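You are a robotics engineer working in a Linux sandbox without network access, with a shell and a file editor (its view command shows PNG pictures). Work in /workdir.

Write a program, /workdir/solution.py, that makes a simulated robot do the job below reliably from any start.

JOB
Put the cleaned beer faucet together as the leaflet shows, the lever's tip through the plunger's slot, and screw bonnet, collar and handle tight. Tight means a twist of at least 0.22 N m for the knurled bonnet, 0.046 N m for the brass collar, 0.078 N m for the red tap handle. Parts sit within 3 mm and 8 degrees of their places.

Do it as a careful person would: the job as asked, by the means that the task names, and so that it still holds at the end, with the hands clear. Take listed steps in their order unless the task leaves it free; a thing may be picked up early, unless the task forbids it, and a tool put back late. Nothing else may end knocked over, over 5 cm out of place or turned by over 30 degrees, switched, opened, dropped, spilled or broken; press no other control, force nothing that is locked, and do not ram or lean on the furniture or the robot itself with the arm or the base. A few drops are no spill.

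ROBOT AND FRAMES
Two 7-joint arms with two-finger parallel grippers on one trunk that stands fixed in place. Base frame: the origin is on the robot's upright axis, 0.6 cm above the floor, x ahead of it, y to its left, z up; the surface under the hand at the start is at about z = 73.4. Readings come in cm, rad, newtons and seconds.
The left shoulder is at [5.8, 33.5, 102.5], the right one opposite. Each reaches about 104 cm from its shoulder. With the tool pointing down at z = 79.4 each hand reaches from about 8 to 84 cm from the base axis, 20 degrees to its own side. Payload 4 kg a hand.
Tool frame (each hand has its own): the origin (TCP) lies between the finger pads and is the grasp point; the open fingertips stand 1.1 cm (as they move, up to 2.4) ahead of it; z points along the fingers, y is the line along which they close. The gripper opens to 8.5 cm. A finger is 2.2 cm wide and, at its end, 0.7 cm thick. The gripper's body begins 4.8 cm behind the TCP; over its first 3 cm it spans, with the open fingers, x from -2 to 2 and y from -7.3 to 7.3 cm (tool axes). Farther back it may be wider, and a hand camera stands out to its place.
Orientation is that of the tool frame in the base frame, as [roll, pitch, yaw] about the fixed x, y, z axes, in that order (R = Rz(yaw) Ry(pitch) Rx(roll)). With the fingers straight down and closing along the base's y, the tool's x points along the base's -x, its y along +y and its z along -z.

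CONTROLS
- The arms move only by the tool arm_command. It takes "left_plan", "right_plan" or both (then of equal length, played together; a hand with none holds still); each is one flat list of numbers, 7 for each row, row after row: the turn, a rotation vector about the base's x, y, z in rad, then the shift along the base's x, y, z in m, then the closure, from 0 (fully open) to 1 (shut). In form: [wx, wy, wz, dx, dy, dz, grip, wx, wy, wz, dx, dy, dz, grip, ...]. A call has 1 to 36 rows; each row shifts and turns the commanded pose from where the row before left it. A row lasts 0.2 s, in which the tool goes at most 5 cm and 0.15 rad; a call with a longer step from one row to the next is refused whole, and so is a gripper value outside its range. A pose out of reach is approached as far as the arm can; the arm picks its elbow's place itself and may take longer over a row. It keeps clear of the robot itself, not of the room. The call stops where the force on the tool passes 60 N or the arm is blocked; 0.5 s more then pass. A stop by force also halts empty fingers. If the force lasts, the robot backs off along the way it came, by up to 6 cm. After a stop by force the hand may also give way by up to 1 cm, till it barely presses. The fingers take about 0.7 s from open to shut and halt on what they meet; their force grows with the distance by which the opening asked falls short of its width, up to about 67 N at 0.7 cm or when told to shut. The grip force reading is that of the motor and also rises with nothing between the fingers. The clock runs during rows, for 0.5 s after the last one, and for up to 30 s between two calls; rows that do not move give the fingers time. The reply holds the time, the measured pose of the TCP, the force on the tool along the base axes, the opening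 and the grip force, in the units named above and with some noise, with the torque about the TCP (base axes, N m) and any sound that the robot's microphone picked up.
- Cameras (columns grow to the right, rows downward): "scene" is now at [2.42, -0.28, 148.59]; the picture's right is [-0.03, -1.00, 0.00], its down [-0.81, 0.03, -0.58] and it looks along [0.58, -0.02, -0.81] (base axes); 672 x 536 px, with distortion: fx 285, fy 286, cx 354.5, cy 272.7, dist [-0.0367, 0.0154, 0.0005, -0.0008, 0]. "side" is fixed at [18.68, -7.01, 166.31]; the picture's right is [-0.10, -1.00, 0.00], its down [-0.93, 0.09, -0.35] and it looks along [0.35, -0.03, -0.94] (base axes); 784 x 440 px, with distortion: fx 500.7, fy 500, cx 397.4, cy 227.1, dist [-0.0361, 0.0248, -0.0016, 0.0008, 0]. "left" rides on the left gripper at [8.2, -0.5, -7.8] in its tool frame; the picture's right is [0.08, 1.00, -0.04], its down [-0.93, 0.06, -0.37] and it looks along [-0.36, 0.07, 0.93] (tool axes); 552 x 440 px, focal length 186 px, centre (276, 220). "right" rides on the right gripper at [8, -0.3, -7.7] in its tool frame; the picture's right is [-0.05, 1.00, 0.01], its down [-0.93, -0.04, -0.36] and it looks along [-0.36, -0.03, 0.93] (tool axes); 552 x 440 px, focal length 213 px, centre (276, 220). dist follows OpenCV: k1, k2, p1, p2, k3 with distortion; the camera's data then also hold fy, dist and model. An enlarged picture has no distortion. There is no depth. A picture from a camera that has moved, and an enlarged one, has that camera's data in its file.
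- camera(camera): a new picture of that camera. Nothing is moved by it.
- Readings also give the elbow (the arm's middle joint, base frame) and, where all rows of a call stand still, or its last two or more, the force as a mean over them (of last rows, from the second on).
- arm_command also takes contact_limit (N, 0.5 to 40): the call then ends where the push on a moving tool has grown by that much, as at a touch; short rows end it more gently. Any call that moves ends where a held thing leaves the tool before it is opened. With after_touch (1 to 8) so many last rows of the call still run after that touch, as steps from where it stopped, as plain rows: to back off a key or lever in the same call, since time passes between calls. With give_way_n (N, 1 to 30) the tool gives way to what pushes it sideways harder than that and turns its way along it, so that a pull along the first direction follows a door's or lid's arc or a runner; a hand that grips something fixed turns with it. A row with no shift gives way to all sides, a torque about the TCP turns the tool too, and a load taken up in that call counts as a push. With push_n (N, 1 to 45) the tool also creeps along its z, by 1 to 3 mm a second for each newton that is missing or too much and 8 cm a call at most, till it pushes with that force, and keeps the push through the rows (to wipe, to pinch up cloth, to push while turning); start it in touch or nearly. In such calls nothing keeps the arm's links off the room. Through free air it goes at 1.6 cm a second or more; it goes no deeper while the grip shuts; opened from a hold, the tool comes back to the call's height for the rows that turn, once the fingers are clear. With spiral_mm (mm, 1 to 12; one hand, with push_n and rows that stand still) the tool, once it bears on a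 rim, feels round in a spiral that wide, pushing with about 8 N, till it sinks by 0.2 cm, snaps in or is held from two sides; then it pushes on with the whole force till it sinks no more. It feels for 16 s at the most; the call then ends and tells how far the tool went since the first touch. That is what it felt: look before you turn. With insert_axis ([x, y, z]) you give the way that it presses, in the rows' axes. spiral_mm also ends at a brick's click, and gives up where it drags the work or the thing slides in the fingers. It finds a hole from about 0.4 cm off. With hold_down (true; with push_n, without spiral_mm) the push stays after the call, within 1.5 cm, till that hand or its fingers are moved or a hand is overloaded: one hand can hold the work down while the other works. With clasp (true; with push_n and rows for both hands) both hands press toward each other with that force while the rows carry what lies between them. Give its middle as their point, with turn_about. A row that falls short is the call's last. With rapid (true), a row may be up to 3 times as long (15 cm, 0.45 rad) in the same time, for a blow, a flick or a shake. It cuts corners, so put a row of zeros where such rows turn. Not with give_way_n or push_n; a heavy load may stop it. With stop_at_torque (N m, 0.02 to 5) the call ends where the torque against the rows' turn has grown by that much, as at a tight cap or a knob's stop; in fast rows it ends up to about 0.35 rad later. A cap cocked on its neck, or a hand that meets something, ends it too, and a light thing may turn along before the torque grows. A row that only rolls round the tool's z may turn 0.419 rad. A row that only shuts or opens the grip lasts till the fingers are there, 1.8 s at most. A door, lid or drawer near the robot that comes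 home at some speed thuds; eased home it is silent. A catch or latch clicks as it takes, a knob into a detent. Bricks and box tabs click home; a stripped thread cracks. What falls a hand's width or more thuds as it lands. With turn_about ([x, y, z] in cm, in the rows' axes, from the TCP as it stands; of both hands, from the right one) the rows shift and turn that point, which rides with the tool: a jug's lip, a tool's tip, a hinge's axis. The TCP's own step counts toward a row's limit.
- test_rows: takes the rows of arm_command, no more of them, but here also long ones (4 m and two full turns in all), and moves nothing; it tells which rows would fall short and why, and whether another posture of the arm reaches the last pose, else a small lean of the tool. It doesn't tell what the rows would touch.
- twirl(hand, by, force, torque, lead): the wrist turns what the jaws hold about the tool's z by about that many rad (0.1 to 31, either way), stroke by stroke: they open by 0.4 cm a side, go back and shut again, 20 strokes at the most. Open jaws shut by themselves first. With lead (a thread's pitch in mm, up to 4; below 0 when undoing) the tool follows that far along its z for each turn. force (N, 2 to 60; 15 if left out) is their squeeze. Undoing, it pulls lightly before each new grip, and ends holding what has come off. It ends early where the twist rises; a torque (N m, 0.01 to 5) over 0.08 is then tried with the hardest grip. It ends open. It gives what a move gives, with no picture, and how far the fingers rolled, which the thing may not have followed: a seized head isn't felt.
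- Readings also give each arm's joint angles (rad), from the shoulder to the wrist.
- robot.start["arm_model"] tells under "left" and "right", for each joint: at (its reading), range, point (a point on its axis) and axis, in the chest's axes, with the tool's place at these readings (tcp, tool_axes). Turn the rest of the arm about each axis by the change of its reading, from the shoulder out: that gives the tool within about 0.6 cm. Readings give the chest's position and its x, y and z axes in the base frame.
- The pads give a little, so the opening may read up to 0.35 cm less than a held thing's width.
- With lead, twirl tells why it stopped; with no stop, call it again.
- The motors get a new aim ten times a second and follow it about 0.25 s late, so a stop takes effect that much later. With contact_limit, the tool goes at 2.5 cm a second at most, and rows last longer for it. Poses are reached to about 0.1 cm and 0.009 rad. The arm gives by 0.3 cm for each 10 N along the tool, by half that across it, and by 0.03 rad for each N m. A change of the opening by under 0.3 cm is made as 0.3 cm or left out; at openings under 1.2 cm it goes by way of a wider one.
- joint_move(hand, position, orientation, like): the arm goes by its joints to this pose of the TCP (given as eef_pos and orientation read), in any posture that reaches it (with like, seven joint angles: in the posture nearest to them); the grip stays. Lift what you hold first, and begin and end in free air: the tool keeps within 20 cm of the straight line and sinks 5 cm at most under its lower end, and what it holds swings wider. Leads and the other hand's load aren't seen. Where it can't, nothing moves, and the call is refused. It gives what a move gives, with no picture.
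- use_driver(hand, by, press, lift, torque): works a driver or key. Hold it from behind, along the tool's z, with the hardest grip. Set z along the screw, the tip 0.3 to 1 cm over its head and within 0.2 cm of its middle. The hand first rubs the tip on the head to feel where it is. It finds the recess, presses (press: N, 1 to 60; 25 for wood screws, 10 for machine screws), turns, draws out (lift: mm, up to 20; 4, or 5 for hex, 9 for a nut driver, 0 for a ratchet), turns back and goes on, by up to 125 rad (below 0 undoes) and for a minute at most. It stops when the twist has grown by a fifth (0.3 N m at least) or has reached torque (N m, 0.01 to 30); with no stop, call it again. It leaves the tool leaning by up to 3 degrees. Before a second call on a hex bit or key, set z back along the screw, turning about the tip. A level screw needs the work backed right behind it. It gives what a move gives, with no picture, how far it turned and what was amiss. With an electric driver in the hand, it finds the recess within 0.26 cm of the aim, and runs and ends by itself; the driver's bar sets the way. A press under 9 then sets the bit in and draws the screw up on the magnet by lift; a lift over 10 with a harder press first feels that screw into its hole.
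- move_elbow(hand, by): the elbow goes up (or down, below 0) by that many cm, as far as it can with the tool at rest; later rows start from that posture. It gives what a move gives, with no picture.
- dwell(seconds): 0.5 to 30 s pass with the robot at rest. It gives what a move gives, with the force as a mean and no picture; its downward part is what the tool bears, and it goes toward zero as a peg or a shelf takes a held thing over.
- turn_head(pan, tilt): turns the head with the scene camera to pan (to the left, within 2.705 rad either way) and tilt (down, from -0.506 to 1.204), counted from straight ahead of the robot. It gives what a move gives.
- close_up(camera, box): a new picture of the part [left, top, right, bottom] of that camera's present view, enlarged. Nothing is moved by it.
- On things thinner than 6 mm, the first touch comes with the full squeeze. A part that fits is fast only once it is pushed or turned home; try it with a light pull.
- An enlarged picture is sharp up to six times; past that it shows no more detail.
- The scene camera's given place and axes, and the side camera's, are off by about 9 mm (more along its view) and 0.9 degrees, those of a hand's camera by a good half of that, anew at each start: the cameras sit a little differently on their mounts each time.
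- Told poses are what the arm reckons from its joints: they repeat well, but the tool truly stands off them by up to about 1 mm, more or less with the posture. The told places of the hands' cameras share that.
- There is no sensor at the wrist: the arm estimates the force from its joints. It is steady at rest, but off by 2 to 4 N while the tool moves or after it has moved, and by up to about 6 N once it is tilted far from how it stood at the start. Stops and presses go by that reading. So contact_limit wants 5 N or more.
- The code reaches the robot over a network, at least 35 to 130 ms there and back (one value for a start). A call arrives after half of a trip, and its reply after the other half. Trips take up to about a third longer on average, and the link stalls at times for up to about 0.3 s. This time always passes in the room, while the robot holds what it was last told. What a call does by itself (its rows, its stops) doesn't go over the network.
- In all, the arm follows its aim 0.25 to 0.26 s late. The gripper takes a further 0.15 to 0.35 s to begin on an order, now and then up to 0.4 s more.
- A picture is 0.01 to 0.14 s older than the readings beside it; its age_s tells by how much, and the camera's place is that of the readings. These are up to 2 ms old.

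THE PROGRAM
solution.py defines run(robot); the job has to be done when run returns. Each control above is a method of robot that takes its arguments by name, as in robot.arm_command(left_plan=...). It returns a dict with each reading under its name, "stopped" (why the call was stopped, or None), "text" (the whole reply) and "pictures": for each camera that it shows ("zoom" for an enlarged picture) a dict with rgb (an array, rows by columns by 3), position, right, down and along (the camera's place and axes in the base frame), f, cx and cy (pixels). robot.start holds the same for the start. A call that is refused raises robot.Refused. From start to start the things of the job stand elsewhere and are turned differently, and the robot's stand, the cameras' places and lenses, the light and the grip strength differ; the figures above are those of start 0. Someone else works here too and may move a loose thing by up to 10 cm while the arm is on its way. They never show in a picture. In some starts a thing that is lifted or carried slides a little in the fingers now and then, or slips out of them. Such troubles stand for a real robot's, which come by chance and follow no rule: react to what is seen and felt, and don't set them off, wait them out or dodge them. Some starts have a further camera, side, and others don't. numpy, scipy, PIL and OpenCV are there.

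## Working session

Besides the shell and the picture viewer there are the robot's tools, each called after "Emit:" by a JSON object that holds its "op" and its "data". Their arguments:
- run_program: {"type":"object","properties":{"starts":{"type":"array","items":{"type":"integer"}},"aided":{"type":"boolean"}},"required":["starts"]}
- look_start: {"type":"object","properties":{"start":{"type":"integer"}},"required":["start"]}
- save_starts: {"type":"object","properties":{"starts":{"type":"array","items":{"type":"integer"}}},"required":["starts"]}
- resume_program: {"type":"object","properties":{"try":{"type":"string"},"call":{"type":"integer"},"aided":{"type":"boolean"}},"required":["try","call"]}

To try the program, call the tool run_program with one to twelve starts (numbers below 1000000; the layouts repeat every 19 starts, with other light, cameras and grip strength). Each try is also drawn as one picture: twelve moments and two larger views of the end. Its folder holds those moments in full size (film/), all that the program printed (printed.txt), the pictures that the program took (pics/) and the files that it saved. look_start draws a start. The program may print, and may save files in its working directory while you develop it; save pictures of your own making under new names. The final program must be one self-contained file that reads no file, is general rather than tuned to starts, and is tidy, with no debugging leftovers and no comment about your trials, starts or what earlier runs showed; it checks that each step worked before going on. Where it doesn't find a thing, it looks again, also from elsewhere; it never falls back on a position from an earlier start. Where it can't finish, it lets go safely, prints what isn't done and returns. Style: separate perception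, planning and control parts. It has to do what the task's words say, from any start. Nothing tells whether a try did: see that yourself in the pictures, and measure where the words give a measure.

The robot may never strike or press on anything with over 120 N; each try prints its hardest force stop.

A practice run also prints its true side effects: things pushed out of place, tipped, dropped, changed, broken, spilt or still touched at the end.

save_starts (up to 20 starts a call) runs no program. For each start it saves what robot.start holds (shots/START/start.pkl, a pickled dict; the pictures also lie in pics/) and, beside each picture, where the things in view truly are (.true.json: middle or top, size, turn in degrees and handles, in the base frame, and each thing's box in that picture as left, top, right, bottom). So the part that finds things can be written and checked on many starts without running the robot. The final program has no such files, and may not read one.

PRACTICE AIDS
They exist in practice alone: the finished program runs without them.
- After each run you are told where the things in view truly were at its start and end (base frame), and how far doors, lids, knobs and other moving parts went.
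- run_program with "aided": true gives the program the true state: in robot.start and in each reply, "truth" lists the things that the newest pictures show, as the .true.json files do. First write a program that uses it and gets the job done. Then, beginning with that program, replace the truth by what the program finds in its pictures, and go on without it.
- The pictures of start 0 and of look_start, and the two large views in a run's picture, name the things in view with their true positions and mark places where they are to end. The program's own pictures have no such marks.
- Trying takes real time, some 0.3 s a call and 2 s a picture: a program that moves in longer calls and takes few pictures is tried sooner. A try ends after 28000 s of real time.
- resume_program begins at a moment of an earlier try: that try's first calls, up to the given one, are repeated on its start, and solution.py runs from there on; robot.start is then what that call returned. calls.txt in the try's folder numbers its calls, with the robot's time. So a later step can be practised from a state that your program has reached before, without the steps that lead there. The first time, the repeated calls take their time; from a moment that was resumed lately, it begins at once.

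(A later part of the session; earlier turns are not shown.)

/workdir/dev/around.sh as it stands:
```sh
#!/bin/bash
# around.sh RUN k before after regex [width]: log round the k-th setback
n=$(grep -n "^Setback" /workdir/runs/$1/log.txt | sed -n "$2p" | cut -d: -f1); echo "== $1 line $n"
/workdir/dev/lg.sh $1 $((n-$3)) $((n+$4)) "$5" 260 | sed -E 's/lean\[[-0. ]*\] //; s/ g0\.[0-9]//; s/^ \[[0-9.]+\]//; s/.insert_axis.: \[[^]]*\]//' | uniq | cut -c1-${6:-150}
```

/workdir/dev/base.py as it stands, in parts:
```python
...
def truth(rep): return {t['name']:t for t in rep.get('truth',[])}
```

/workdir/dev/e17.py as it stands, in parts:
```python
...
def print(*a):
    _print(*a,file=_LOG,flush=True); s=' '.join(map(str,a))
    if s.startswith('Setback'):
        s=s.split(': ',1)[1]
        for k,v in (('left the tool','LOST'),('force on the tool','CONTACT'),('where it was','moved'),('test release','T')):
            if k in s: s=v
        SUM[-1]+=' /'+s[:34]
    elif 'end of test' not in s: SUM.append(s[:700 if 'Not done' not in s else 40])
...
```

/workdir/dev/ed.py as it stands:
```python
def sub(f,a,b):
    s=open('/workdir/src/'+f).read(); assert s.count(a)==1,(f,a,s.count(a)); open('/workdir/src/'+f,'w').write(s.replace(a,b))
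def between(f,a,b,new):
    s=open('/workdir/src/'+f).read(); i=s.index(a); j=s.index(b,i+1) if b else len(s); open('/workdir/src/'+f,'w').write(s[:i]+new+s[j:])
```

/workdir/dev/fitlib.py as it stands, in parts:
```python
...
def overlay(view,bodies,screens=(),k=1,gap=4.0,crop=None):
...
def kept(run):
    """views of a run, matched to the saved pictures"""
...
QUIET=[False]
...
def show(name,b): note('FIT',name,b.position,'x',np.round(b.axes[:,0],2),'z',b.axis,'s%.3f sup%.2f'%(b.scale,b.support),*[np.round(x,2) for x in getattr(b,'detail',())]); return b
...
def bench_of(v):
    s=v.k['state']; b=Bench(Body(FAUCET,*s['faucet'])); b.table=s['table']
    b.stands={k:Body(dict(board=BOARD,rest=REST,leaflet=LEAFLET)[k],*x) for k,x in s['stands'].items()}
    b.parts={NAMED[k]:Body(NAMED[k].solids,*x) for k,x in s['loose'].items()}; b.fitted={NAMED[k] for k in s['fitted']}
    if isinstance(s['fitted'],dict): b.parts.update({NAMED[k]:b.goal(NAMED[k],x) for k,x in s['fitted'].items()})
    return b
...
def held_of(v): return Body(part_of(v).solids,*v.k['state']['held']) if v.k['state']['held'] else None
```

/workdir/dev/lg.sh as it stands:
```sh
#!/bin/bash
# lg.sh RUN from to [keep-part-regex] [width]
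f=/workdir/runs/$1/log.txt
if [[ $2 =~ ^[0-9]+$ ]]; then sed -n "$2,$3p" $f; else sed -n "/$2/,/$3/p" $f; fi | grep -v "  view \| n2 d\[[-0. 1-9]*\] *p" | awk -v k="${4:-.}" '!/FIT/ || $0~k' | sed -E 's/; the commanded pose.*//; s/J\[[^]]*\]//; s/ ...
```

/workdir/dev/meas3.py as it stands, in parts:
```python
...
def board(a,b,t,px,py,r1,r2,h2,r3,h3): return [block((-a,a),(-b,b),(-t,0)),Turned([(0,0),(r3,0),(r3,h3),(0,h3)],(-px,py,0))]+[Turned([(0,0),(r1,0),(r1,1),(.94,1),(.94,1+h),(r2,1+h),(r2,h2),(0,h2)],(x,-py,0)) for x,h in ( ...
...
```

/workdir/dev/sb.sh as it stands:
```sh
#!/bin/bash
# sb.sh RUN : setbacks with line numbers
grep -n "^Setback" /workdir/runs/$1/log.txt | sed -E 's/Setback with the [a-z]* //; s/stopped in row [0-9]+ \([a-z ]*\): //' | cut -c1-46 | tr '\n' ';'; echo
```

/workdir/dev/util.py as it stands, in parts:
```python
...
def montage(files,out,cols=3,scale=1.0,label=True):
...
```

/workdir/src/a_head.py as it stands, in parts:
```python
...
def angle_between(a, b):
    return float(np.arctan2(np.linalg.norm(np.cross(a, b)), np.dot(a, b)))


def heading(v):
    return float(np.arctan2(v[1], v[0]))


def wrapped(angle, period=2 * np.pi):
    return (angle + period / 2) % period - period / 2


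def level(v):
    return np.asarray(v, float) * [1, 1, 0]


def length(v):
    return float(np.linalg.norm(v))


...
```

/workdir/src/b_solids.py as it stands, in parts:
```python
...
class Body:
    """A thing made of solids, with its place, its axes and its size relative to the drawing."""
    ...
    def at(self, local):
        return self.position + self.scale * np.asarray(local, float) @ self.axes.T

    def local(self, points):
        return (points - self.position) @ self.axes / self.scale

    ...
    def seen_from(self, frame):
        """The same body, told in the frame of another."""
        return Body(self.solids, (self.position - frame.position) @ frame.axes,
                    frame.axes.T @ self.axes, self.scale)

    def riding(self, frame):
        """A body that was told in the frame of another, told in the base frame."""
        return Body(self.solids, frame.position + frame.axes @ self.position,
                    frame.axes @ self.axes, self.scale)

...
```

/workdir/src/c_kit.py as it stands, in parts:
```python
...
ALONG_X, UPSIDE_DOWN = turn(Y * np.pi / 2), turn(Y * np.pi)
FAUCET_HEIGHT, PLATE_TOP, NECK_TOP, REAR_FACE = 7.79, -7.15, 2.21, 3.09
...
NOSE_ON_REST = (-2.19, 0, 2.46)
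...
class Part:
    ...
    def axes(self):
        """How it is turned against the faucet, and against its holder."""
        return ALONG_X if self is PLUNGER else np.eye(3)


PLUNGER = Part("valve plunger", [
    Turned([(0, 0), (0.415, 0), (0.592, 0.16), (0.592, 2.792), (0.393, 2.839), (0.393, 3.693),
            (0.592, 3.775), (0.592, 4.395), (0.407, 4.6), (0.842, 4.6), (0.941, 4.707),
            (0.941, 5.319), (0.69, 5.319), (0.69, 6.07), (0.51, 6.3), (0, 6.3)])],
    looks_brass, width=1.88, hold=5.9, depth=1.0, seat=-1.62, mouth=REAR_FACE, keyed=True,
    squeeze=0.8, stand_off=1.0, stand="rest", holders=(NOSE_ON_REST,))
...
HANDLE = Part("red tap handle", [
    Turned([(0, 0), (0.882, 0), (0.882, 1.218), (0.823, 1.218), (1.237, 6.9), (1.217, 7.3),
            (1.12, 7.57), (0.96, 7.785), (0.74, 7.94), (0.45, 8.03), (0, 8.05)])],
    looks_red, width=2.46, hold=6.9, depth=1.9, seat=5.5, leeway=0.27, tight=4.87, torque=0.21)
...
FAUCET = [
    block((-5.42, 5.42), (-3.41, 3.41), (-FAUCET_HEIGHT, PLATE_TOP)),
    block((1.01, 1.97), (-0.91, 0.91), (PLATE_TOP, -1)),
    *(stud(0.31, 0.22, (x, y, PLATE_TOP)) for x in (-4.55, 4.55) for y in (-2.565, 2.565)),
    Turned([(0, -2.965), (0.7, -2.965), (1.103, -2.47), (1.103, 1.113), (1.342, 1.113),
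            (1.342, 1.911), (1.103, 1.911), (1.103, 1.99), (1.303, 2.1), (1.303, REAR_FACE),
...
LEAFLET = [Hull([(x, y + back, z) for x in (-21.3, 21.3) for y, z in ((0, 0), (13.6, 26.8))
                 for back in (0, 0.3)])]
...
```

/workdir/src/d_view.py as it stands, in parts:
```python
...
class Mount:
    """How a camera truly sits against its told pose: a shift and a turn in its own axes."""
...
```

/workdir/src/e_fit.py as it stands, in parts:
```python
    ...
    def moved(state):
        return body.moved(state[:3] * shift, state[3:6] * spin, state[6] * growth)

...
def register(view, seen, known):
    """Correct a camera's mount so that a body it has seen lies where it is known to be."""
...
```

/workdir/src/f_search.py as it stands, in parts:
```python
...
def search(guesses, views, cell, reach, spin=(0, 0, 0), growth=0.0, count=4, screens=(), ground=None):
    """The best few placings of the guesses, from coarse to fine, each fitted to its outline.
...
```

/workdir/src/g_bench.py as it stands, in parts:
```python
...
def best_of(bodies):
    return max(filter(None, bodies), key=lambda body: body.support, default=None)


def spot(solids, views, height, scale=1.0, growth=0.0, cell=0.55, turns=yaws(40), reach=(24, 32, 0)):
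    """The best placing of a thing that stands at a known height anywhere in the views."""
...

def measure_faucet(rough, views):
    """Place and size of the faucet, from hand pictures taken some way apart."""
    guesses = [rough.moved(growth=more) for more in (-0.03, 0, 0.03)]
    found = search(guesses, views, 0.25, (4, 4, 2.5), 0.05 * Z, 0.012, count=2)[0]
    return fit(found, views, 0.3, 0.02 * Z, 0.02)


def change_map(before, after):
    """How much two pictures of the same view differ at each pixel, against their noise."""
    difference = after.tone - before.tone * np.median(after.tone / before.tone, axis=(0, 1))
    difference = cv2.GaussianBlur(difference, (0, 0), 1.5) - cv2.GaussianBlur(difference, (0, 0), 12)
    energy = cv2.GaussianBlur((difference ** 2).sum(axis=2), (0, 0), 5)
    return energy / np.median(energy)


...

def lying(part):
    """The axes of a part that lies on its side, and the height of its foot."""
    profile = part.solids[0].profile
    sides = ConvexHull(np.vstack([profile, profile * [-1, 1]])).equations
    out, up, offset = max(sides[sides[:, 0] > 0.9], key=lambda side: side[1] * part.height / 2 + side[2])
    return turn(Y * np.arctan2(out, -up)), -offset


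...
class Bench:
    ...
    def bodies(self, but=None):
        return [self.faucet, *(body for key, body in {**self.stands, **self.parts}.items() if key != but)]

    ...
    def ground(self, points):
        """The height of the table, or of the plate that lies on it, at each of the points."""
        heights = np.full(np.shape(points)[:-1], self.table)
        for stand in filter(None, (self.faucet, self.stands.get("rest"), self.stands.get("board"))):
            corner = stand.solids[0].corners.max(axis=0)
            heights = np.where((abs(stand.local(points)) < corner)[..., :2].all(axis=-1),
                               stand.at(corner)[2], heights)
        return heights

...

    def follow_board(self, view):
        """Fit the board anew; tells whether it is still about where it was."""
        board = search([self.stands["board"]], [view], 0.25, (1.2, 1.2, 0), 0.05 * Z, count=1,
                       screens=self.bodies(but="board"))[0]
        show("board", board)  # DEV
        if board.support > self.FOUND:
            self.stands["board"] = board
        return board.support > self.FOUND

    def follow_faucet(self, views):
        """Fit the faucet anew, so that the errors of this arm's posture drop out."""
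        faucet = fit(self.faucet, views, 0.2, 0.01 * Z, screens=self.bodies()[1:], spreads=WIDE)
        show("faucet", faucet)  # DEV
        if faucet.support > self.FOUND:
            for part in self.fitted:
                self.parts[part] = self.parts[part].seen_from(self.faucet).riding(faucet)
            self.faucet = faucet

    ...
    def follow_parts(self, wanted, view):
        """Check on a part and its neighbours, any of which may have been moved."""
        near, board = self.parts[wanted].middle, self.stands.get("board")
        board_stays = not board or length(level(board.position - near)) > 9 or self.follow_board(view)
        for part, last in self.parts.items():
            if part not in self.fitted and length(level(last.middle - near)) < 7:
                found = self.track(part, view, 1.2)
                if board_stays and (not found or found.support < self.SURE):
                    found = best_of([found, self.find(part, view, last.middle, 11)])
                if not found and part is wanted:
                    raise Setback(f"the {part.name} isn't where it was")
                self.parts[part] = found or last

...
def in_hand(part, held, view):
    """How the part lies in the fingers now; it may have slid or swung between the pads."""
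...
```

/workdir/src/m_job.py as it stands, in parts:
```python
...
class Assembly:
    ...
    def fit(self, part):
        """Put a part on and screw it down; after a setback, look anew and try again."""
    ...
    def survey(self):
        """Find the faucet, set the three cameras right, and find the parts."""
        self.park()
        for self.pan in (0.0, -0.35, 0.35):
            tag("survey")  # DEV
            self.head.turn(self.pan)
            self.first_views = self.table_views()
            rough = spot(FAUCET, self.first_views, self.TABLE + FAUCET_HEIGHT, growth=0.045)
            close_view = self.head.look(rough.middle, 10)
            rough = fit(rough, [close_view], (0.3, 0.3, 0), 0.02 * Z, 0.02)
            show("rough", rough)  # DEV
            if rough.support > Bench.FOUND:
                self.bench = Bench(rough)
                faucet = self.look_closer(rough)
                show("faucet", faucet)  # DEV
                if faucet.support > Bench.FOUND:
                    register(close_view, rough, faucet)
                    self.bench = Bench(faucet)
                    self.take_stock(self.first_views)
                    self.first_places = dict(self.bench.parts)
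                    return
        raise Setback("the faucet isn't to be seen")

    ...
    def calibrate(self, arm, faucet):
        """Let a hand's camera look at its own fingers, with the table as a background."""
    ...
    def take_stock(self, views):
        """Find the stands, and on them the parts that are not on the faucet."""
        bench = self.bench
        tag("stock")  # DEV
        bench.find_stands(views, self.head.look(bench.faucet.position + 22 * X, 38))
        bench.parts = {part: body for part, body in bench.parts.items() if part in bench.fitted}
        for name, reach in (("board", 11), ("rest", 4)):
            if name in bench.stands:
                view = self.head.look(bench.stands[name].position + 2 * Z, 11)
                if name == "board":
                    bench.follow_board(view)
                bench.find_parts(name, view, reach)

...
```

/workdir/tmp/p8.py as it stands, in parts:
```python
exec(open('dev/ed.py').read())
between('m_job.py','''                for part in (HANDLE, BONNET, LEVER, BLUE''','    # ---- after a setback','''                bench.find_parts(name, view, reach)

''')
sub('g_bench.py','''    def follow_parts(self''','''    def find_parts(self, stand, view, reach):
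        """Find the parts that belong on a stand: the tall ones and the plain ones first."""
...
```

View /workdir/tmp/a.png

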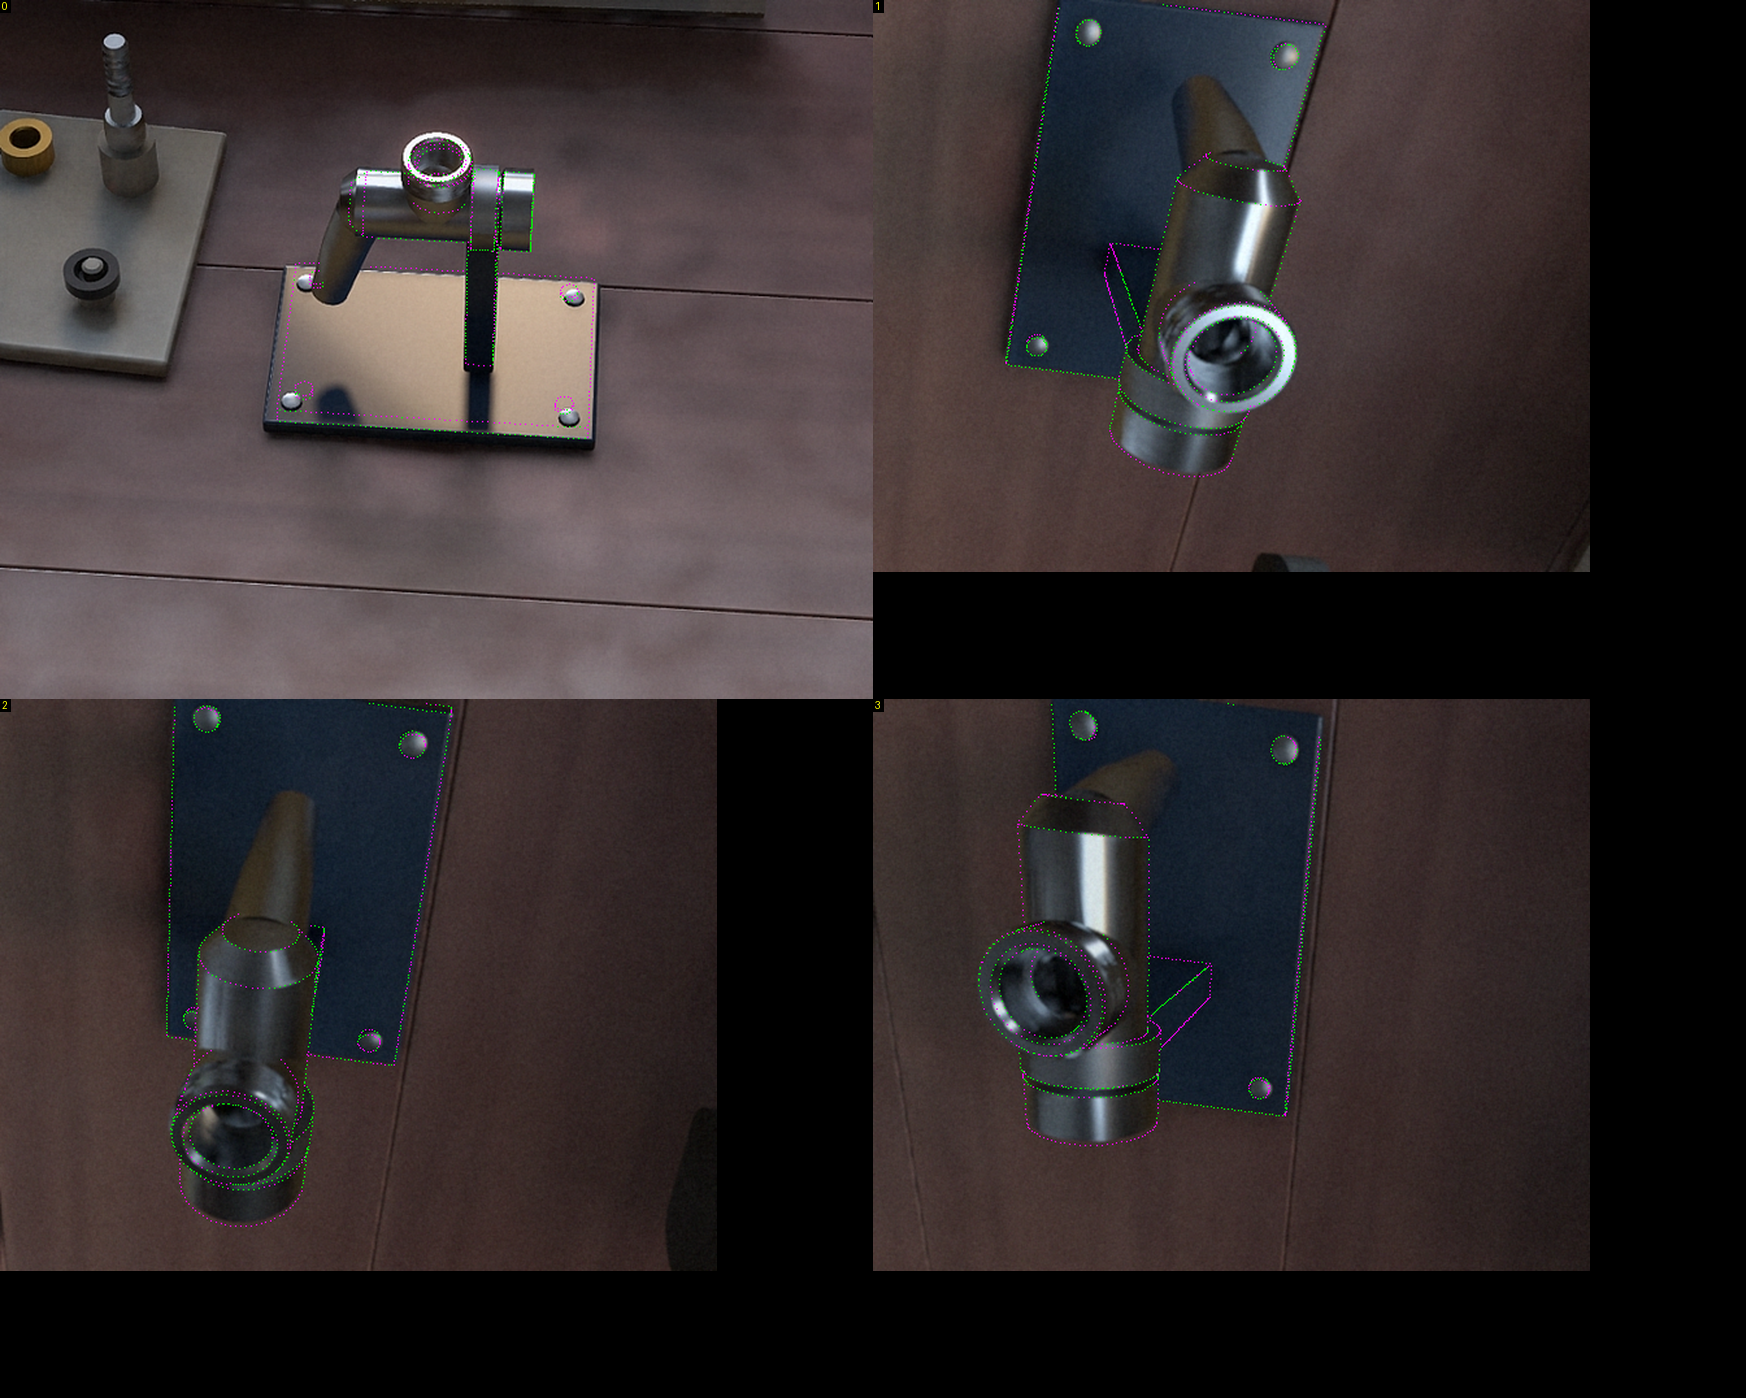

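```bash
cd /workdir && for r in runs/0[23]*_*; do echo "$(grep -m1 'FIT faucet' $r/log.txt | grep -o ' s[01]\.[0-9]*' | cut -c3-) $(grep -m1 'FIT rough' $r/log.txt | grep -o ' s[01]\.[0-9]*'| cut -c3-) $(grep -m1 'FIT rough' $r/log.txt | grep -o 'sup.*'| cut -c4-7) $(basename $r| sed 's/start//')"; done 2>/dev/null | sort -u | awk '{k=$4; sub(/.*_/,"",k); if(!(k in s)){s[k]=1; printf "%s/%s/%s/%s  ", $1,$2,$3,$4}}'; echo; grep -E "FIT faucet" runs/034_start137/log.txt | grep -o "sup.*" | cut -c4-7 | tr '\n' ' '; echo; cat runs/03[0-4]*/log.txt | grep "FIT faucet" | grep -o "sup.*" | cut -c4-7 | sort -n | head -30 | tr '\n' ' '; cat dev/t7.py
```

```text
024_0///  0.931/0.928/0.65/029_105  0.937/0.923/0.80/032_124  0.937/0.953/0.67/034_140  0.937/0.961/0.83/026_102  0.942/0.943/0.75/032_121  0.954/0.967/0.73/033_126  0.955/0.952/0.69/027_107  0.956/0.926/0.81/033_134  0.960/0.942/0.61/031_115  0.967/0.970/0.84/032_119  0.971/0.961/0.72/034_138  0.973/0.966/0.81/030_113  0.977/0.982/0.77/033_132  0.990/1.007/0.74/034_130  0.991/1.001/0.67/030_111  0.992/1.006/0.78/021_16  0.996/0.999/0.80/031_114  0.996/1.010/0.72/031_116  0.997/1.018/0.86/033_129  0.998/0.998/0.83/022_0  1.000/0.989/0.81/033_133  1.001/1.025/0.82/027_110  1.009/1.010/0.80/034_136  1.012/1.012/0.68/033_131  1.014/1.001/0.73/021_22  1.017/1.025/0.64/030_112  1.022/1.019/0.77/031_117  1.036/1.055/0.66/026_103  1.040/1.061/0.74/033_128  1.041/1.048/0.82/027_109  1.042/1.046/0.77/021_33  1.045/1.031/0.74/027_108  1.047/1.060/0.81/033_127  1.048/1.070/0.74/029_13  1.054/1.059/0.69/021_8  1.055/1.074/0.65/028_101  1.056/1.054/0.67/032_122  1.061/1.067/0.78/034_139  1.061/1.078/0.73/032_120  1.063/1.060/0.64/032_123  1.068/1.071/0.70/030_104  1.069/1.047/0.38/034_137  1.072/1.057/0.51/032_118  1.076/1.086/0.71/020_11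  1.080/1.078/0.70/026_106  1.084/1.096/0.64/033_125  
0.45 0.52 0.57 0.44 0.46 0.47 0.45 0.50 0.53 0.39 0.35 0.46 0.38 0.37 0.39 0.52 0.54 0.52 0.69 0.46 0.48 0.00 0.26 0.46 0.42 0.40 0.00 0.32 0.60 0.41 0.42 0.69 0.00 0.45 0.41 
0.00 0.00 0.00 0.00 0.26 0.32 0.35 0.36 0.37 0.37 0.38 0.39 0.39 0.39 0.40 0.40 0.40 0.40 0.41 0.41 0.41 0.41 0.42 0.42 0.42 0.42 0.42 0.42 0.42 0.43 exec(open('/workdir/dev/fitlib.py').read())
import time,os
View.CHROMA=float(os.environ.get('CH',getattr(View,'CHROMA',1)))
QUIET[0]=True
CAND=[]
_l=Bench._likeliest
def lk(self,part,c,view):
    r=_l(self,part,c,view); CAND[:]=c; return r
Bench._likeliest=lk
def rep(part,truth):
    e=[length(b.at(Z*part.height/2)-truth[part.name]['centre']) for b in CAND]
    t=max([b.support for b,x in zip(CAND,e) if x<.5],default=0); n=max([b.support for b,x in zip(CAND,e) if .5<=x<2],default=0); f=max([b.support for b,x in zip(CAND,e) if x>=2],default=0)
    return '%s %.2f/%.2f/%.2f%s'%(part.name.split()[0 if part in WASHERS else -1][:5],t,n,f,'!' if t<max(n,f) else '')
if __name__=='__main__':
  for r in sys.argv[1:]:
    V=kept(r); T=V[0].truth
    for v in V:
        for k,x in v.truth.items(): T.setdefault(k,x)
    S=[v for v in V if v.tag=='stock'][:3]; out=[]; t0=time.time()
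    b=bench_of(S[1]); b.follow_board(S[1])
    for part in (HANDLE, BONNET, LEVER, BLUE_WASHER, BLACK_WASHER, COLLAR, PLUNGER):
        f=b.find(part,S[1 if part.stand=='board' else 2],b.stands[part.stand].position,11 if part.stand=='board' else 4)
        if f: b.parts[part]=f
        out.append(rep(part,T))
    print(r,*out,'%.0fs'%(time.time()-t0),flush=True)
```

```bash
cd /workdir && cat > /tmp/e.py <<'EOF'
exec(open('/workdir/dev/ed.py').read())
between('g_bench.py','def measure_faucet','def change_map','''def spot_faucet(views, table):
    return best_of(spot(FAUCET, views, table + FAUCET_HEIGHT, scale, 0.04) for scale in (0.95, 1.06))


def size_up(rough, view):
    """The faucet with the size that it seems to have in a close picture from the head."""
    guesses = [Body(FAUCET, rough.position, rough.axes, scale) for scale in np.arange(0.86, 1.17, 0.02)]
    found = search(guesses, [view], 0.2, (1.6, 1.6, 0), 0.06 * Z, 0.015, count=2)[0]
    return fit(found, [view], (0.3, 0.3, 0), 0.02 * Z, 0.02)


def measure_faucet(rough, views):
    """Place and size of the faucet, from hand pictures taken some way apart."""
    guesses = [rough.moved(growth=more) for more in (-0.05, -0.025, 0, 0.025, 0.05)]
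    found = search(guesses, views, 0.25, (4.5, 4.5, 3), 0.05 * Z, 0.012, count=2)[0]
    return fit(found, views, 0.3, 0.02 * Z, 0.02)


''')
sub('m_job.py','rough = spot(FAUCET, self.first_views, self.TABLE + FAUCET_HEIGHT, growth=0.045)','rough = spot_faucet(self.first_views, self.TABLE)')
sub('m_job.py','rough = fit(rough, [close_view], (0.3, 0.3, 0), 0.02 * Z, 0.02)','rough = size_up(rough, close_view)')
EOF
python3 /tmp/e.py; cat > dev/t19.py <<'EOF'
exec(open('/workdir/dev/fitlib.py').read())
QUIET[0]=True
for r in sys.argv[1:]:
    V=kept(r); sv=[v for v in V if v.tag=='survey'][:4]; m=Mount()
    for v in sv: v.rgb; v.mount=m
    r0=spot_faucet(sv[:3],73.4); r1=size_up(r0,sv[3])
    cs=[]
    for side in ('left','right'):
        vs=[v for v in V if v.tag=='fingers' and v.side==side][:3]; mm=Mount()
        for v in vs: v.rgb; v.mount=mm
        cs.append(calibrate(mm,[(v.width,v) for v in vs]))
    f=measure_faucet(r1,[v for v in V if v.tag=='faucet'][:3]); register(sv[3],r1,f)
    st=[v for v in V if v.tag=='stock']; old=st[0].k['e']
    for v in st[:3]: v.rgb; v.mount=m
    b=bench_of(st[2]); T=V[0].truth
    for v in V[:22]:
        for k,x in v.truth.items(): T.setdefault(k,x)
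    p=search([Body(PLUNGER.solids,b.stands['rest'].at(NOSE_ON_REST),b.stands['rest'].axes@ALONG_X,f.scale)],[st[2]],0.16,(2,2,0),0.1*Z)[0]
    print(r,'spot %.2f s%.3f close %.2f s%.3f cal %.2f %.2f faucet %.2f s%.3f'%(r0.support,r0.scale,r1.support,r1.scale,*cs,f.support,f.scale),(f.position-r1.position).round(1),m.error[:3].round(1),old[:3].round(1),'P',(p.at(Z*PLUNGER.height/2)-T['valve plunger']['centre']).round(2),flush=True)
EOF
export OMP_NUM_THREADS=1; (python3 dev/t19.py 034_start137 032_start118 033_start125 030_start103 029_start105 034_start140 032_start120 > tmp/o1 &  python3 dev/t19.py 031_start115 032_start123 030_start112 032_start122 033_start132 033_start134 030_start111 > tmp/o2; wait); cat tmp/o1 tmp/o2
```

```text
034_start137 spot 0.84 s1.113 close 0.59 s1.118 cal 0.86 0.72 faucet 0.45 s1.069 [-2.1  1.1  1.9] [-0.6  0.4  1.1] [-0.4  0.4 -4.5] P [-0.04 -0.02  0.18]
032_start118 spot 0.82 s1.100 close 0.69 s1.108 cal 0.81 0.94 faucet 0.77 s1.071 [-1.  -0.7  1.7] [ 0.1 -0.2  1. ] [ 0.2  0.4 -1.3] P [0.01 0.17 0.02]
033_start125 spot 0.85 s1.100 close 0.63 s1.097 cal 0.77 0.89 faucet 0.63 s1.084 [-0.2  1.5  1.5] [-0.4 -0.2 -0.4] [-0.4 -0.2 -0.4] P [-0.03 -0.02  0.05]
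030_start103 spot 0.84 s1.057 close 0.67 s1.055 cal 0.70 0.86 faucet 0.45 s1.052 [-0.1  0.   0.8] [-0.2 -0.3 -0.4] [-0.2 -0.3 -0.4] P [-0.    0.28  0.1 ]
029_start105 spot 0.81 s0.921 close 0.63 s0.925 cal 0.78 0.87 faucet 0.80 s0.931 [3.1 1.1 0.3] [-0.3 -1.2  0.8] [-0.3 -1.2  0.8] P [0.04 0.18 0.14]
034_start140 spot 0.77 s0.953 close 0.67 s0.953 cal 0.83 0.74 faucet 0.65 s0.937 [ 0.  -0.6  1.1] [-0.1 -0.6  0.5] [-0.1 -0.6  0.5] P [ 0.13 -0.05  0.12]
032_start120 spot 0.84 s1.068 close 0.75 s1.079 cal 0.85 0.72 faucet 0.50 s1.061 [-1.4  1.1  1.9] [-0.2 -0.  -0.9] [-0.2 -0.  -0.9] P [ 0.   -0.01  0.1 ]
031_start115 spot 0.84 s0.949 close 0.60 s0.942 cal 0.84 0.87 faucet 0.70 s0.960 [ 1.3  2.3 -0.4] [-1.  -0.1 -0.6] [-1.  -0.1 -0.6] P [0.06 0.1  0.1 ]
032_start123 spot 0.83 s1.063 close 0.68 s1.079 cal 0.78 0.91 faucet 0.69 s1.063 [-0.5 -0.4  1.6] [-0.1 -0.1 -0.3] [ 0.1  0.2 -1.3] P [0.09 0.06 0.11]
030_start112 spot 0.77 s1.029 close 0.64 s1.024 cal 0.83 0.72 faucet 0.54 s1.017 [-1.  -0.4  0.8] [-0.4 -0.2 -0.2] [-0.4 -0.2 -0.2] P [ 0.05 -0.11 -0.03]
032_start122 spot 0.82 s1.056 close 0.67 s1.055 cal 0.77 0.78 faucet 0.53 s1.056 [-1.5  0.9  0.8] [-0.2  0.4 -1.6] [-0.2  0.4 -1.6] P [ 0.33 -0.3   0.05]
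033_start132 spot 0.81 s0.984 close 0.78 s0.982 cal 0.79 0.79 faucet 0.56 s0.977 [ 1.3 -0.1 -0.5] [ 0.  -0.1  1.5] [ 0.  -0.1  1.6] P [0.25 0.33 0.03]
033_start134 spot 0.85 s0.935 close 0.81 s0.926 cal 0.80 0.77 faucet 0.71 s0.956 [ 3.2  0.5 -0.4] [-0.3 -1.1 -1.1] [-0.3 -1.1 -1.1] P [ 0.06 -0.07  0.07]
030_start111 spot 0.77 s0.990 close 0.68 s1.003 cal 0.83 0.85 faucet 0.70 s0.991 [-0.6 -0.5  1.1] [ 0.6 -0.  -0.8] [ 0.5  0.  -0.8] P [ 0.24 -0.33  0.06]
```

```bash
cd /workdir && cat > /tmp/e.py <<'EOF'
exec(open('/workdir/dev/ed.py').read())
between('g_bench.py','    def follow_board','    def follow_faucet','''    def follow_stand(self, name, view):
        """Fit a stand anew, with what lies on it; tells whether it is still about where it was."""
        last = self.stands[name]
        stand = search([last], [view], 0.25, (1.5, 1.5, 0), 0.05 * Z, count=1, screens=self.bodies(but=name))[0]
        show(name, stand)  # DEV
        if stand.support > self.FOUND:
            self.stands[name] = stand
            for part, body in self.parts.items():
                if is_over(last, body.middle):
                    self.parts[part] = body.seen_from(last).riding(stand)
        return stand.support > self.FOUND

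''')
sub('g_bench.py','''            corner = stand.solids[0].corners.max(axis=0)
            heights = np.where((abs(stand.local(points)) < corner)[..., :2].all(axis=-1),
                               stand.at(corner)[2], heights)
''','''            heights = np.where(is_over(stand, points), stand.at(stand.solids[0].corners)[:, 2].max(), heights)
''')
sub('g_bench.py','''def lying(part):''','''def is_over(stand, points):
    """Which of the points lie over a stand's plate."""
    return (abs(stand.local(points)) < stand.solids[0].corners.max(axis=0))[..., :2].all(axis=-1)


def lying(part):''')
sub('g_bench.py','''        near, board = self.parts[wanted].middle, self.stands.get("board")
        board_stays = not board or length(level(board.position - near)) > 9 or self.follow_board(view)
''','''        near = self.parts[wanted].middle
        stands_stay = all([self.follow_stand(name, view) for name, stand in self.stands.items()
                           if stand.solids is not LEAFLET and length(level(stand.position - near)) < stand.extent])
''')
sub('g_bench.py','if board_stays and','if stands_stay and')
sub('m_job.py','''                if name == "board":
                    bench.follow_board(view)
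''','''                bench.follow_stand(name, view)
''')
EOF
python3 /tmp/e.py; sed -i "s/b.follow_board(S\[1\])/b.follow_stand('board',S[1]); b.follow_stand('rest',S[2])/" dev/t7.py; grep -n follow_board dev/*.py | cut -c1-80; cat > dev/t20.py <<'EOF'
exec(open('/workdir/dev/fitlib.py').read())
QUIET[0]=True
for d in sorted(sum((glob.glob(f'/workdir/runs/{p}*/kept.pkl') for p in sys.argv[1:]),[])):
    r=d.split('/')[-2]; V=kept(r); out=[]
    st=[v for v in V if v.tag=='stock'][2:3]+[v for v in V if v.tag=='pick valve plunger'][:1]
    for v in st:
        b=bench_of(v); t=v.truth.get('plunger rest')
        if not t: continue
        e0=b.stands['rest'].position[:2]-t['centre'][:2]; ok=b.follow_stand('rest',v); s=b.stands['rest']
        out.append('%.2f>%.2f %+.0f s%.2f'%(length(e0),length(s.position[:2]-t['centre'][:2]),np.degrees(wrapped(heading(s.axes[:,0])-np.radians(t['yaw']))),s.support))
    print(r[-3:],*out,end=' | ',flush=True)
EOF
OMP_NUM_THREADS=1 python3 dev/t20.py 032 033 034
```

```text
dev/e12.py:11:            if part is not PLUNGER: b.follow_board(v)
116 0.09>0.14 +1 s0.64 0.09>0.12 +1 s0.82 | 118 0.51>0.58 +0 s0.50 0.51>0.08 -0 s0.80 | 119 0.42>0.42 -1 s0.58 0.42>0.14 -0 s0.74 | 120 0.05>0.10 +0 s0.70 0.05>0.11 +0 s0.76 | 121 0.12>0.10 -0 s0.66 0.12>0.05 -0 s0.81 | 122 0.47>0.58 -0 s0.69 0.47>0.20 -0 s0.80 | 123 0.06>0.10 +0 s0.62 0.06>0.09 +0 s0.79 | 124 0.16>0.21 -1 s0.70 0.16>0.05 -0 s0.83 | 125 0.15>0.17 -0 s0.60 0.15>0.07 -0 s0.90 | 126 0.10>0.10 +0 s0.67 0.10>0.08 +1 s0.70 | 127 0.08>0.16 +0 s0.65 0.08>0.11 +0 s0.74 | 128 0.10>0.15 -1 s0.58 0.10>0.07 +0 s0.87 | 129 0.21>0.23 -1 s0.62 0.21>0.09 -1 s0.77 | 131 0.13>0.15 -1 s0.54 0.13>0.09 -1 s0.80 | 132 0.44>0.46 +0 s0.57 0.44>0.03 +0 s0.71 | 133 0.15>0.21 +1 s0.58 0.15>0.10 +1 s0.79 | 134 0.16>0.20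 -0 s0.67 0.16>0.12 -0 s0.71 | 130 0.16>0.20 +0 s0.60 0.16>0.12 +1 s0.59 | 136 0.16>0.19 -1 s0.55 0.16>0.05 -0 s0.81 | 137 1.24>1.00 -1 s0.52 1.24>0.16 -0 s0.64 | 138 0.39>0.43 -1 s0.67 0.39>0.13 -0 s0.82 | 139 0.11>0.16 +0 s0.60 0.11>0.06 +0 s0.86 | 140 0.17>0.18 -0 s0.63 0.17>0.03 -0 s0.70 | 
```

```bash
cd /workdir && dev/sb.sh 034_start130 | cut -c1-500; dev/around.sh 034_start130 10 62 1 "handle|held" 150 | grep -v "held was"
```

```text
169:ball washer: test release.;281:friction washer: test release.;371:bonnet: test release.;432:bonnet: test release.;552:collar: test release.;609:collar: test release.;749:tap handle: test release.;793:tap handle: test release.;855:tap handle: it can't be put on as it is he;907:tap handle: it isn't seen to sit right.;1076:tap handle: the red tap handle isn't wher;1213:tap handle: the red tap handle isn't wher;1341:tap handle: the red tap handle isn't to b;1474:tap handle: the red tap handle is
== 034_start130 line 907
 r n10 d[0.03 0.07 -3.9] cl10 p[46.9 -27.17 77.26] yaw-3.21 f[0.2 -0.2 1.1] w2.76 
 r n4 d[0. 0. 0.] {'push_n': 4} p[46.89 -27.25 76.9] yaw-3.21 f[0.2 0.7 0.6] w2.76 
 r n4 d[0. 0. 0.] {'push_n': 4} p[46.92 -27.21 76.95] yaw-3.21 f[-1. -0.5 4.7] w1.76 g29.6 
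 TRUE handle ([50.5, -27.4, 75.6], 86.0, 87, [73.8, 77.3])
 r n4 d[0. 0. 1.2] cl20 p[46.85 -27.19 77.98] yaw-3.21 f[-0.8 1.3 -0.4] w1.76 g28.9 
## insert handle cpu 400
Setback with the handle: it can't be put on as it is held.
## recover handle cpu 400
 r n17 d[3. 15.92 5.83] p[49.85 -11.22 83.75] lean[-0.01 0.00] yaw-1.80 f[0.8 0.1 -1.] w1.76 g29.2 
 r n3 d[0. 0. -5.51] cl15 p[49.87 -11.26 78.27] lean[-0.01 0.00] yaw-1.80 f[-0.3 0.5 0.6] w1.76 g29.3 
 r n11 d[0. 0. -2.] cl7 p[49.93 -11.18 76.97] yaw-1.80 f[1.5 0.4 1.3] w1.76 g29.6 stopped in row 10 (right hand): CONTACT
 r n3 d[0. 0. 0.] p[49.83 -11.24 76.94] lean[-0.01 0.00] yaw-1.79 f[1.1 0.3 0.4] w2.76 
 r n4 d[-0.09 -0.06 4.17] p[49.77 -11.29 81.13] lean[-0.01 0.00] yaw-1.79 f[1.2 1.1 0.2] w2.76 
## pick handle cpu 401
 plan handle seats 3.22 left [-0.54 0.13 0. 1.33] proper_holds 2.43
 r n3 d[-0.07 -0.05 10.92] p[49.69 -11.43 92.07] lean[-0.01 0.00] yaw-1.79 f[0.1 1.6 -0.5] w2.76 
 r n14 d[-9.77 -46.71 7.94] p[39.89 -58.11 99.97] yaw-2.19 f[0.3 1.2 0.9] w2.76 
 l n19 d[11.48 -62.84 -7.78] p[51.4 -4.63 92.34] lean[-0.53 0.13] yaw1.33 f[1.7 -0.3 0.7] w3.4 
 FIT handle [49.73 -11.66 75.49] z [0.21 0.97 0.05] sup0.87 0.87 0.74 ERR[0.09 0.03 0.1]
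 FIT handle [49.73 -11.65 75.52] z [0.21 0.97 0.05] sup0.77 0.77 0.74 ERR[0.09 0.03 0.13]
 l n4 d[-0.23 0.1 -10.95] cl12 p[51.18 -4.52 81.38] lean[-0.54 0.12] yaw1.35 f[1.7 1. 2.9] w3.4 
 FIT handle [49.72 -11.64 75.49] z [0.21 0.97 0.05] sup0.84 0.84 0.74 ERR[0.07 0.05 0.1]
 FIT handle [49.72 -11.64 75.50] z [0.21 0.97 0.04] sup0.74 0.74 0.75 ERR[0.07 0.05 0.08]
 l n10 d[0.01 0.18 -3.95] cl10 p[51.2 -4.28 77.42] lean[-0.55 0.12] yaw1.36 f[1.7 1.2 2.6] w3.4 
 l n2 d[0.06 -0.29 -0.1] cl10 p[51.25 -4.58 77.37] lean[-0.53 0.11] yaw1.35 f[1.8 0.2 2.1] w3.4 
 l n4 d[0. 0. 0.] {'push_n': 4} p[51.23 -4.72 77.15] lean[-0.53 0.11] yaw1.35 f[1.9 0.2 1.2] w3.4 
 l n4 d[0. 0. 0.] {'push_n': 4} p[51.24 -4.79 77.16] lean[-0.54 0.11] yaw1.35 f[1. 1.4 3.8] w2.36 g21.1 
 TRUE handle ([50.5, -7.9, 75.6], 166.0, 87, [73.8, 77.4])
 l n4 d[0. 0. 1.2] cl20 p[51.19 -4.78 78.19] lean[-0.53 0.11] yaw1.35 f[1.2 0.8 -0.9] w2.36 g20.9 
## insert handle cpu 401
 l n36 d[8.22 -12.84 18.69] p[59.49 -17.59 96.91] lean[-0.23 -0.94] yaw-0.24 f[1.3 0.7 1.] w2.4 g22.4 
 l n3 d[-0.96 -3.88 -1.] p[58.44 -21.43 97.27] lean[-0.23 -0.95] yaw-0.24 f[1.2 1.5 0.1] w2.4 g22.6 
 FIT held same [5.15 -0.01 5.10] z [-0.82 0.00 -0.56] sup0.34 
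 FIT held other [5.15 -0.01 5.10] z [-0.82 0.00 -0.56] sup0.34 
 TRUE handle ([58.6, -21.6, 94.4], 64.0, 27, [90.1, 98.7])
 FIT handle [59.76 -21.73 90.14] z [-0.01 0.00 1.] sup0.00 ERR[1.12 -0.13 -0.27]
 l n2 d[-0.03 -0.02 -1.91] cl12 p[58.48 -21.46 95.4] lean[-0.23 -0.95] yaw-0.24 f[1.1 0.6 0.5] w2.4 g22.9 
 l n6 d[-0.03 0.03 -0.97] cl8 p[58.3 -21.34 94.54] lean[-0.23 -0.94] yaw-0.24 f[1.6 -0.4 -0.3] w2.4 g23.0 
 at [-0.11 0.11 -0.25]
 l n3 d[0. 0. 0.] p[58.3 -21.35 94.55] lean[-0.23 -0.94] yaw-0.24 f[1.9 -0.8 -0.1] w3.48 heard: thud
 l n4 d[-0.06 0.06 4.12] p[58.2 -21.32 98.58] lean[-0.23 -0.95] yaw-0.24 f[1.8 0. 1.9] w3.48 heard: thud
 TRUE handle ([50.8, -40.1, 1.6], 123.0, 87, [0.1, 3.1])
 FIT handle [59.69 -21.77 87.03] z [-0.00 0.00 1.] sup0.00 0.13 0.01 ERR[8.89 18.33 89.42]
 FIT handle [59.69 -21.78 87.66] z [-0. 0. 1.] sup0.00 0.08 0.01 ERR[8.9 18.31 90.05]
Setback with the handle: it isn't seen to sit right.
## recover handle cpu 403
```

```bash
cd /workdir && grep -c "follow_stand" src/g_bench.py src/m_job.py && grep -n "def size_up\|def is_over\|def short_of" src/*.py && cat dev/t16.py && for r in 034_start130 034_start137; do awk -v r=$r '/^    view /{v=$2} /^## /{t=$0} /FIT held other/{ if (t~/handle/) {s=$NF; getline; tr=$0; sub(/.*\], -?[0-9.]+, /,"",tr); sub(/,.*/,"",tr); getline; e=$0; sub(/.*ERR/,"",e); print r, NR, "view",v,s,"true tilt",tr,e}}' runs/$r/log.txt; done
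```

```text
src/g_bench.py:2
src/m_job.py:1
src/g_bench.py:23:def size_up(rough, view):
src/g_bench.py:68:def is_over(stand, points):
src/m_job.py:324:    def short_of(self, seat):
# in_hand regression: first in-hand view after each pick
exec(open('/workdir/dev/fitlib.py').read())
QUIET[0]=True; import collections,re,time; A=collections.defaultdict(list); t0=time.time()
for r in [d.split('/')[-1] for p in sys.argv[1:] for d in sorted(glob.glob(f'/workdir/runs/{p}*'))]:
    V=kept(r); fresh=False
    for l in open(f'/workdir/runs/{r}/log.txt'):
        if l.startswith('## pick'): fresh=True
        if l.startswith('    view'): n=int(l.split()[1])
        if 'held same' in l and fresh:
            fresh=False; v=V[n]; part=part_of(v); h=held_of(v); f=in_hand(part,h,v); t=v.truth[part.name]
            e,e0=(length(x.riding(v.hand).at(Z*part.height/2)-t['centre']) for x in (f,h)); a=angle_between(f.axis,h.axis)
            A[part.name].append((f.support,e,e0,a))
            if f.support<.33 or e>.38 or a>.08: print(r,n,part.name[:10],np.round(A[part.name][-1],2),t['tilt'],end='; ')
print('%.0fs'%(time.time()-t0))
for k,v in A.items(): v=np.array(v); print(k,len(v),np.percentile(v[:,0],[0,10,50]).round(2),np.percentile(v[:,1],[50,90,100]).round(2),np.percentile(v[:,2],[50,90,100]).round(2))
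034_start130 891 view 148 sup0.34 true tilt 27 [ 1.12 -0.13 -0.27]
034_start137 3158 view 687 sup0.42 true tilt 18 [-0.19  0.09  0.2 ]
034_start137 3196 view 692 sup0.41 true tilt 26 [ 0.61  1.18 -0.18]
034_start137 3393 view 737 sup0.45 true tilt 36 [ 0.16 -0.22  0.04]
034_start137 3433 view 742 sup0.43 true tilt 23 [ 0.49  1.06 -0.19]
034_start137 3960 view 868 sup0.22 true tilt 45 [ 1.74  1.16 -0.89]
```

```bash
cd /workdir && cat > dev/t21.py <<'EOF'
exec(open('/workdir/dev/fitlib.py').read())
QUIET[0]=True; ims=[]
for r,ns in (('034_start130',[148]),('034_start137',[687,692,737,742,868])):
    V=kept(r)
    for n in ns:
        v=V[n]; h=held_of(v); f=in_hand(HANDLE,h,v); b=f.riding(v.hand); t=v.truth[HANDLE.name]
        print(r,n,'sup %.2f'%f.support,'swing %.2f'%angle_between(f.axis,h.axis),'tilt %.0f'%np.degrees(angle_between(b.axis,Z)),t['tilt'],(b.at(Z*HANDLE.height/2)-t['centre']).round(2))
        ims.append(overlay(v,[b]))
montage(ims,'/workdir/tmp/a.png',cols=3,scale=1)
EOF
OMP_NUM_THREADS=1 python3 dev/t21.py
```

```text
034_start130 148 sup 0.34 swing 0.00 tilt 1 27 [ 1.1  -0.14 -0.29]
034_start137 687 sup 0.42 swing 0.36 tilt 20 18 [-0.21  0.12  0.19]
034_start137 692 sup 0.41 swing 0.00 tilt 0 26 [ 0.58  1.22 -0.18]
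034_start137 737 sup 0.45 swing 0.56 tilt 32 36 [ 0.11 -0.22  0.05]
034_start137 742 sup 0.43 swing 0.00 tilt 0 23 [ 0.48  1.08 -0.22]
034_start137 868 sup 0.22 swing 0.00 tilt 0 45 [ 1.73  1.15 -0.89]
```

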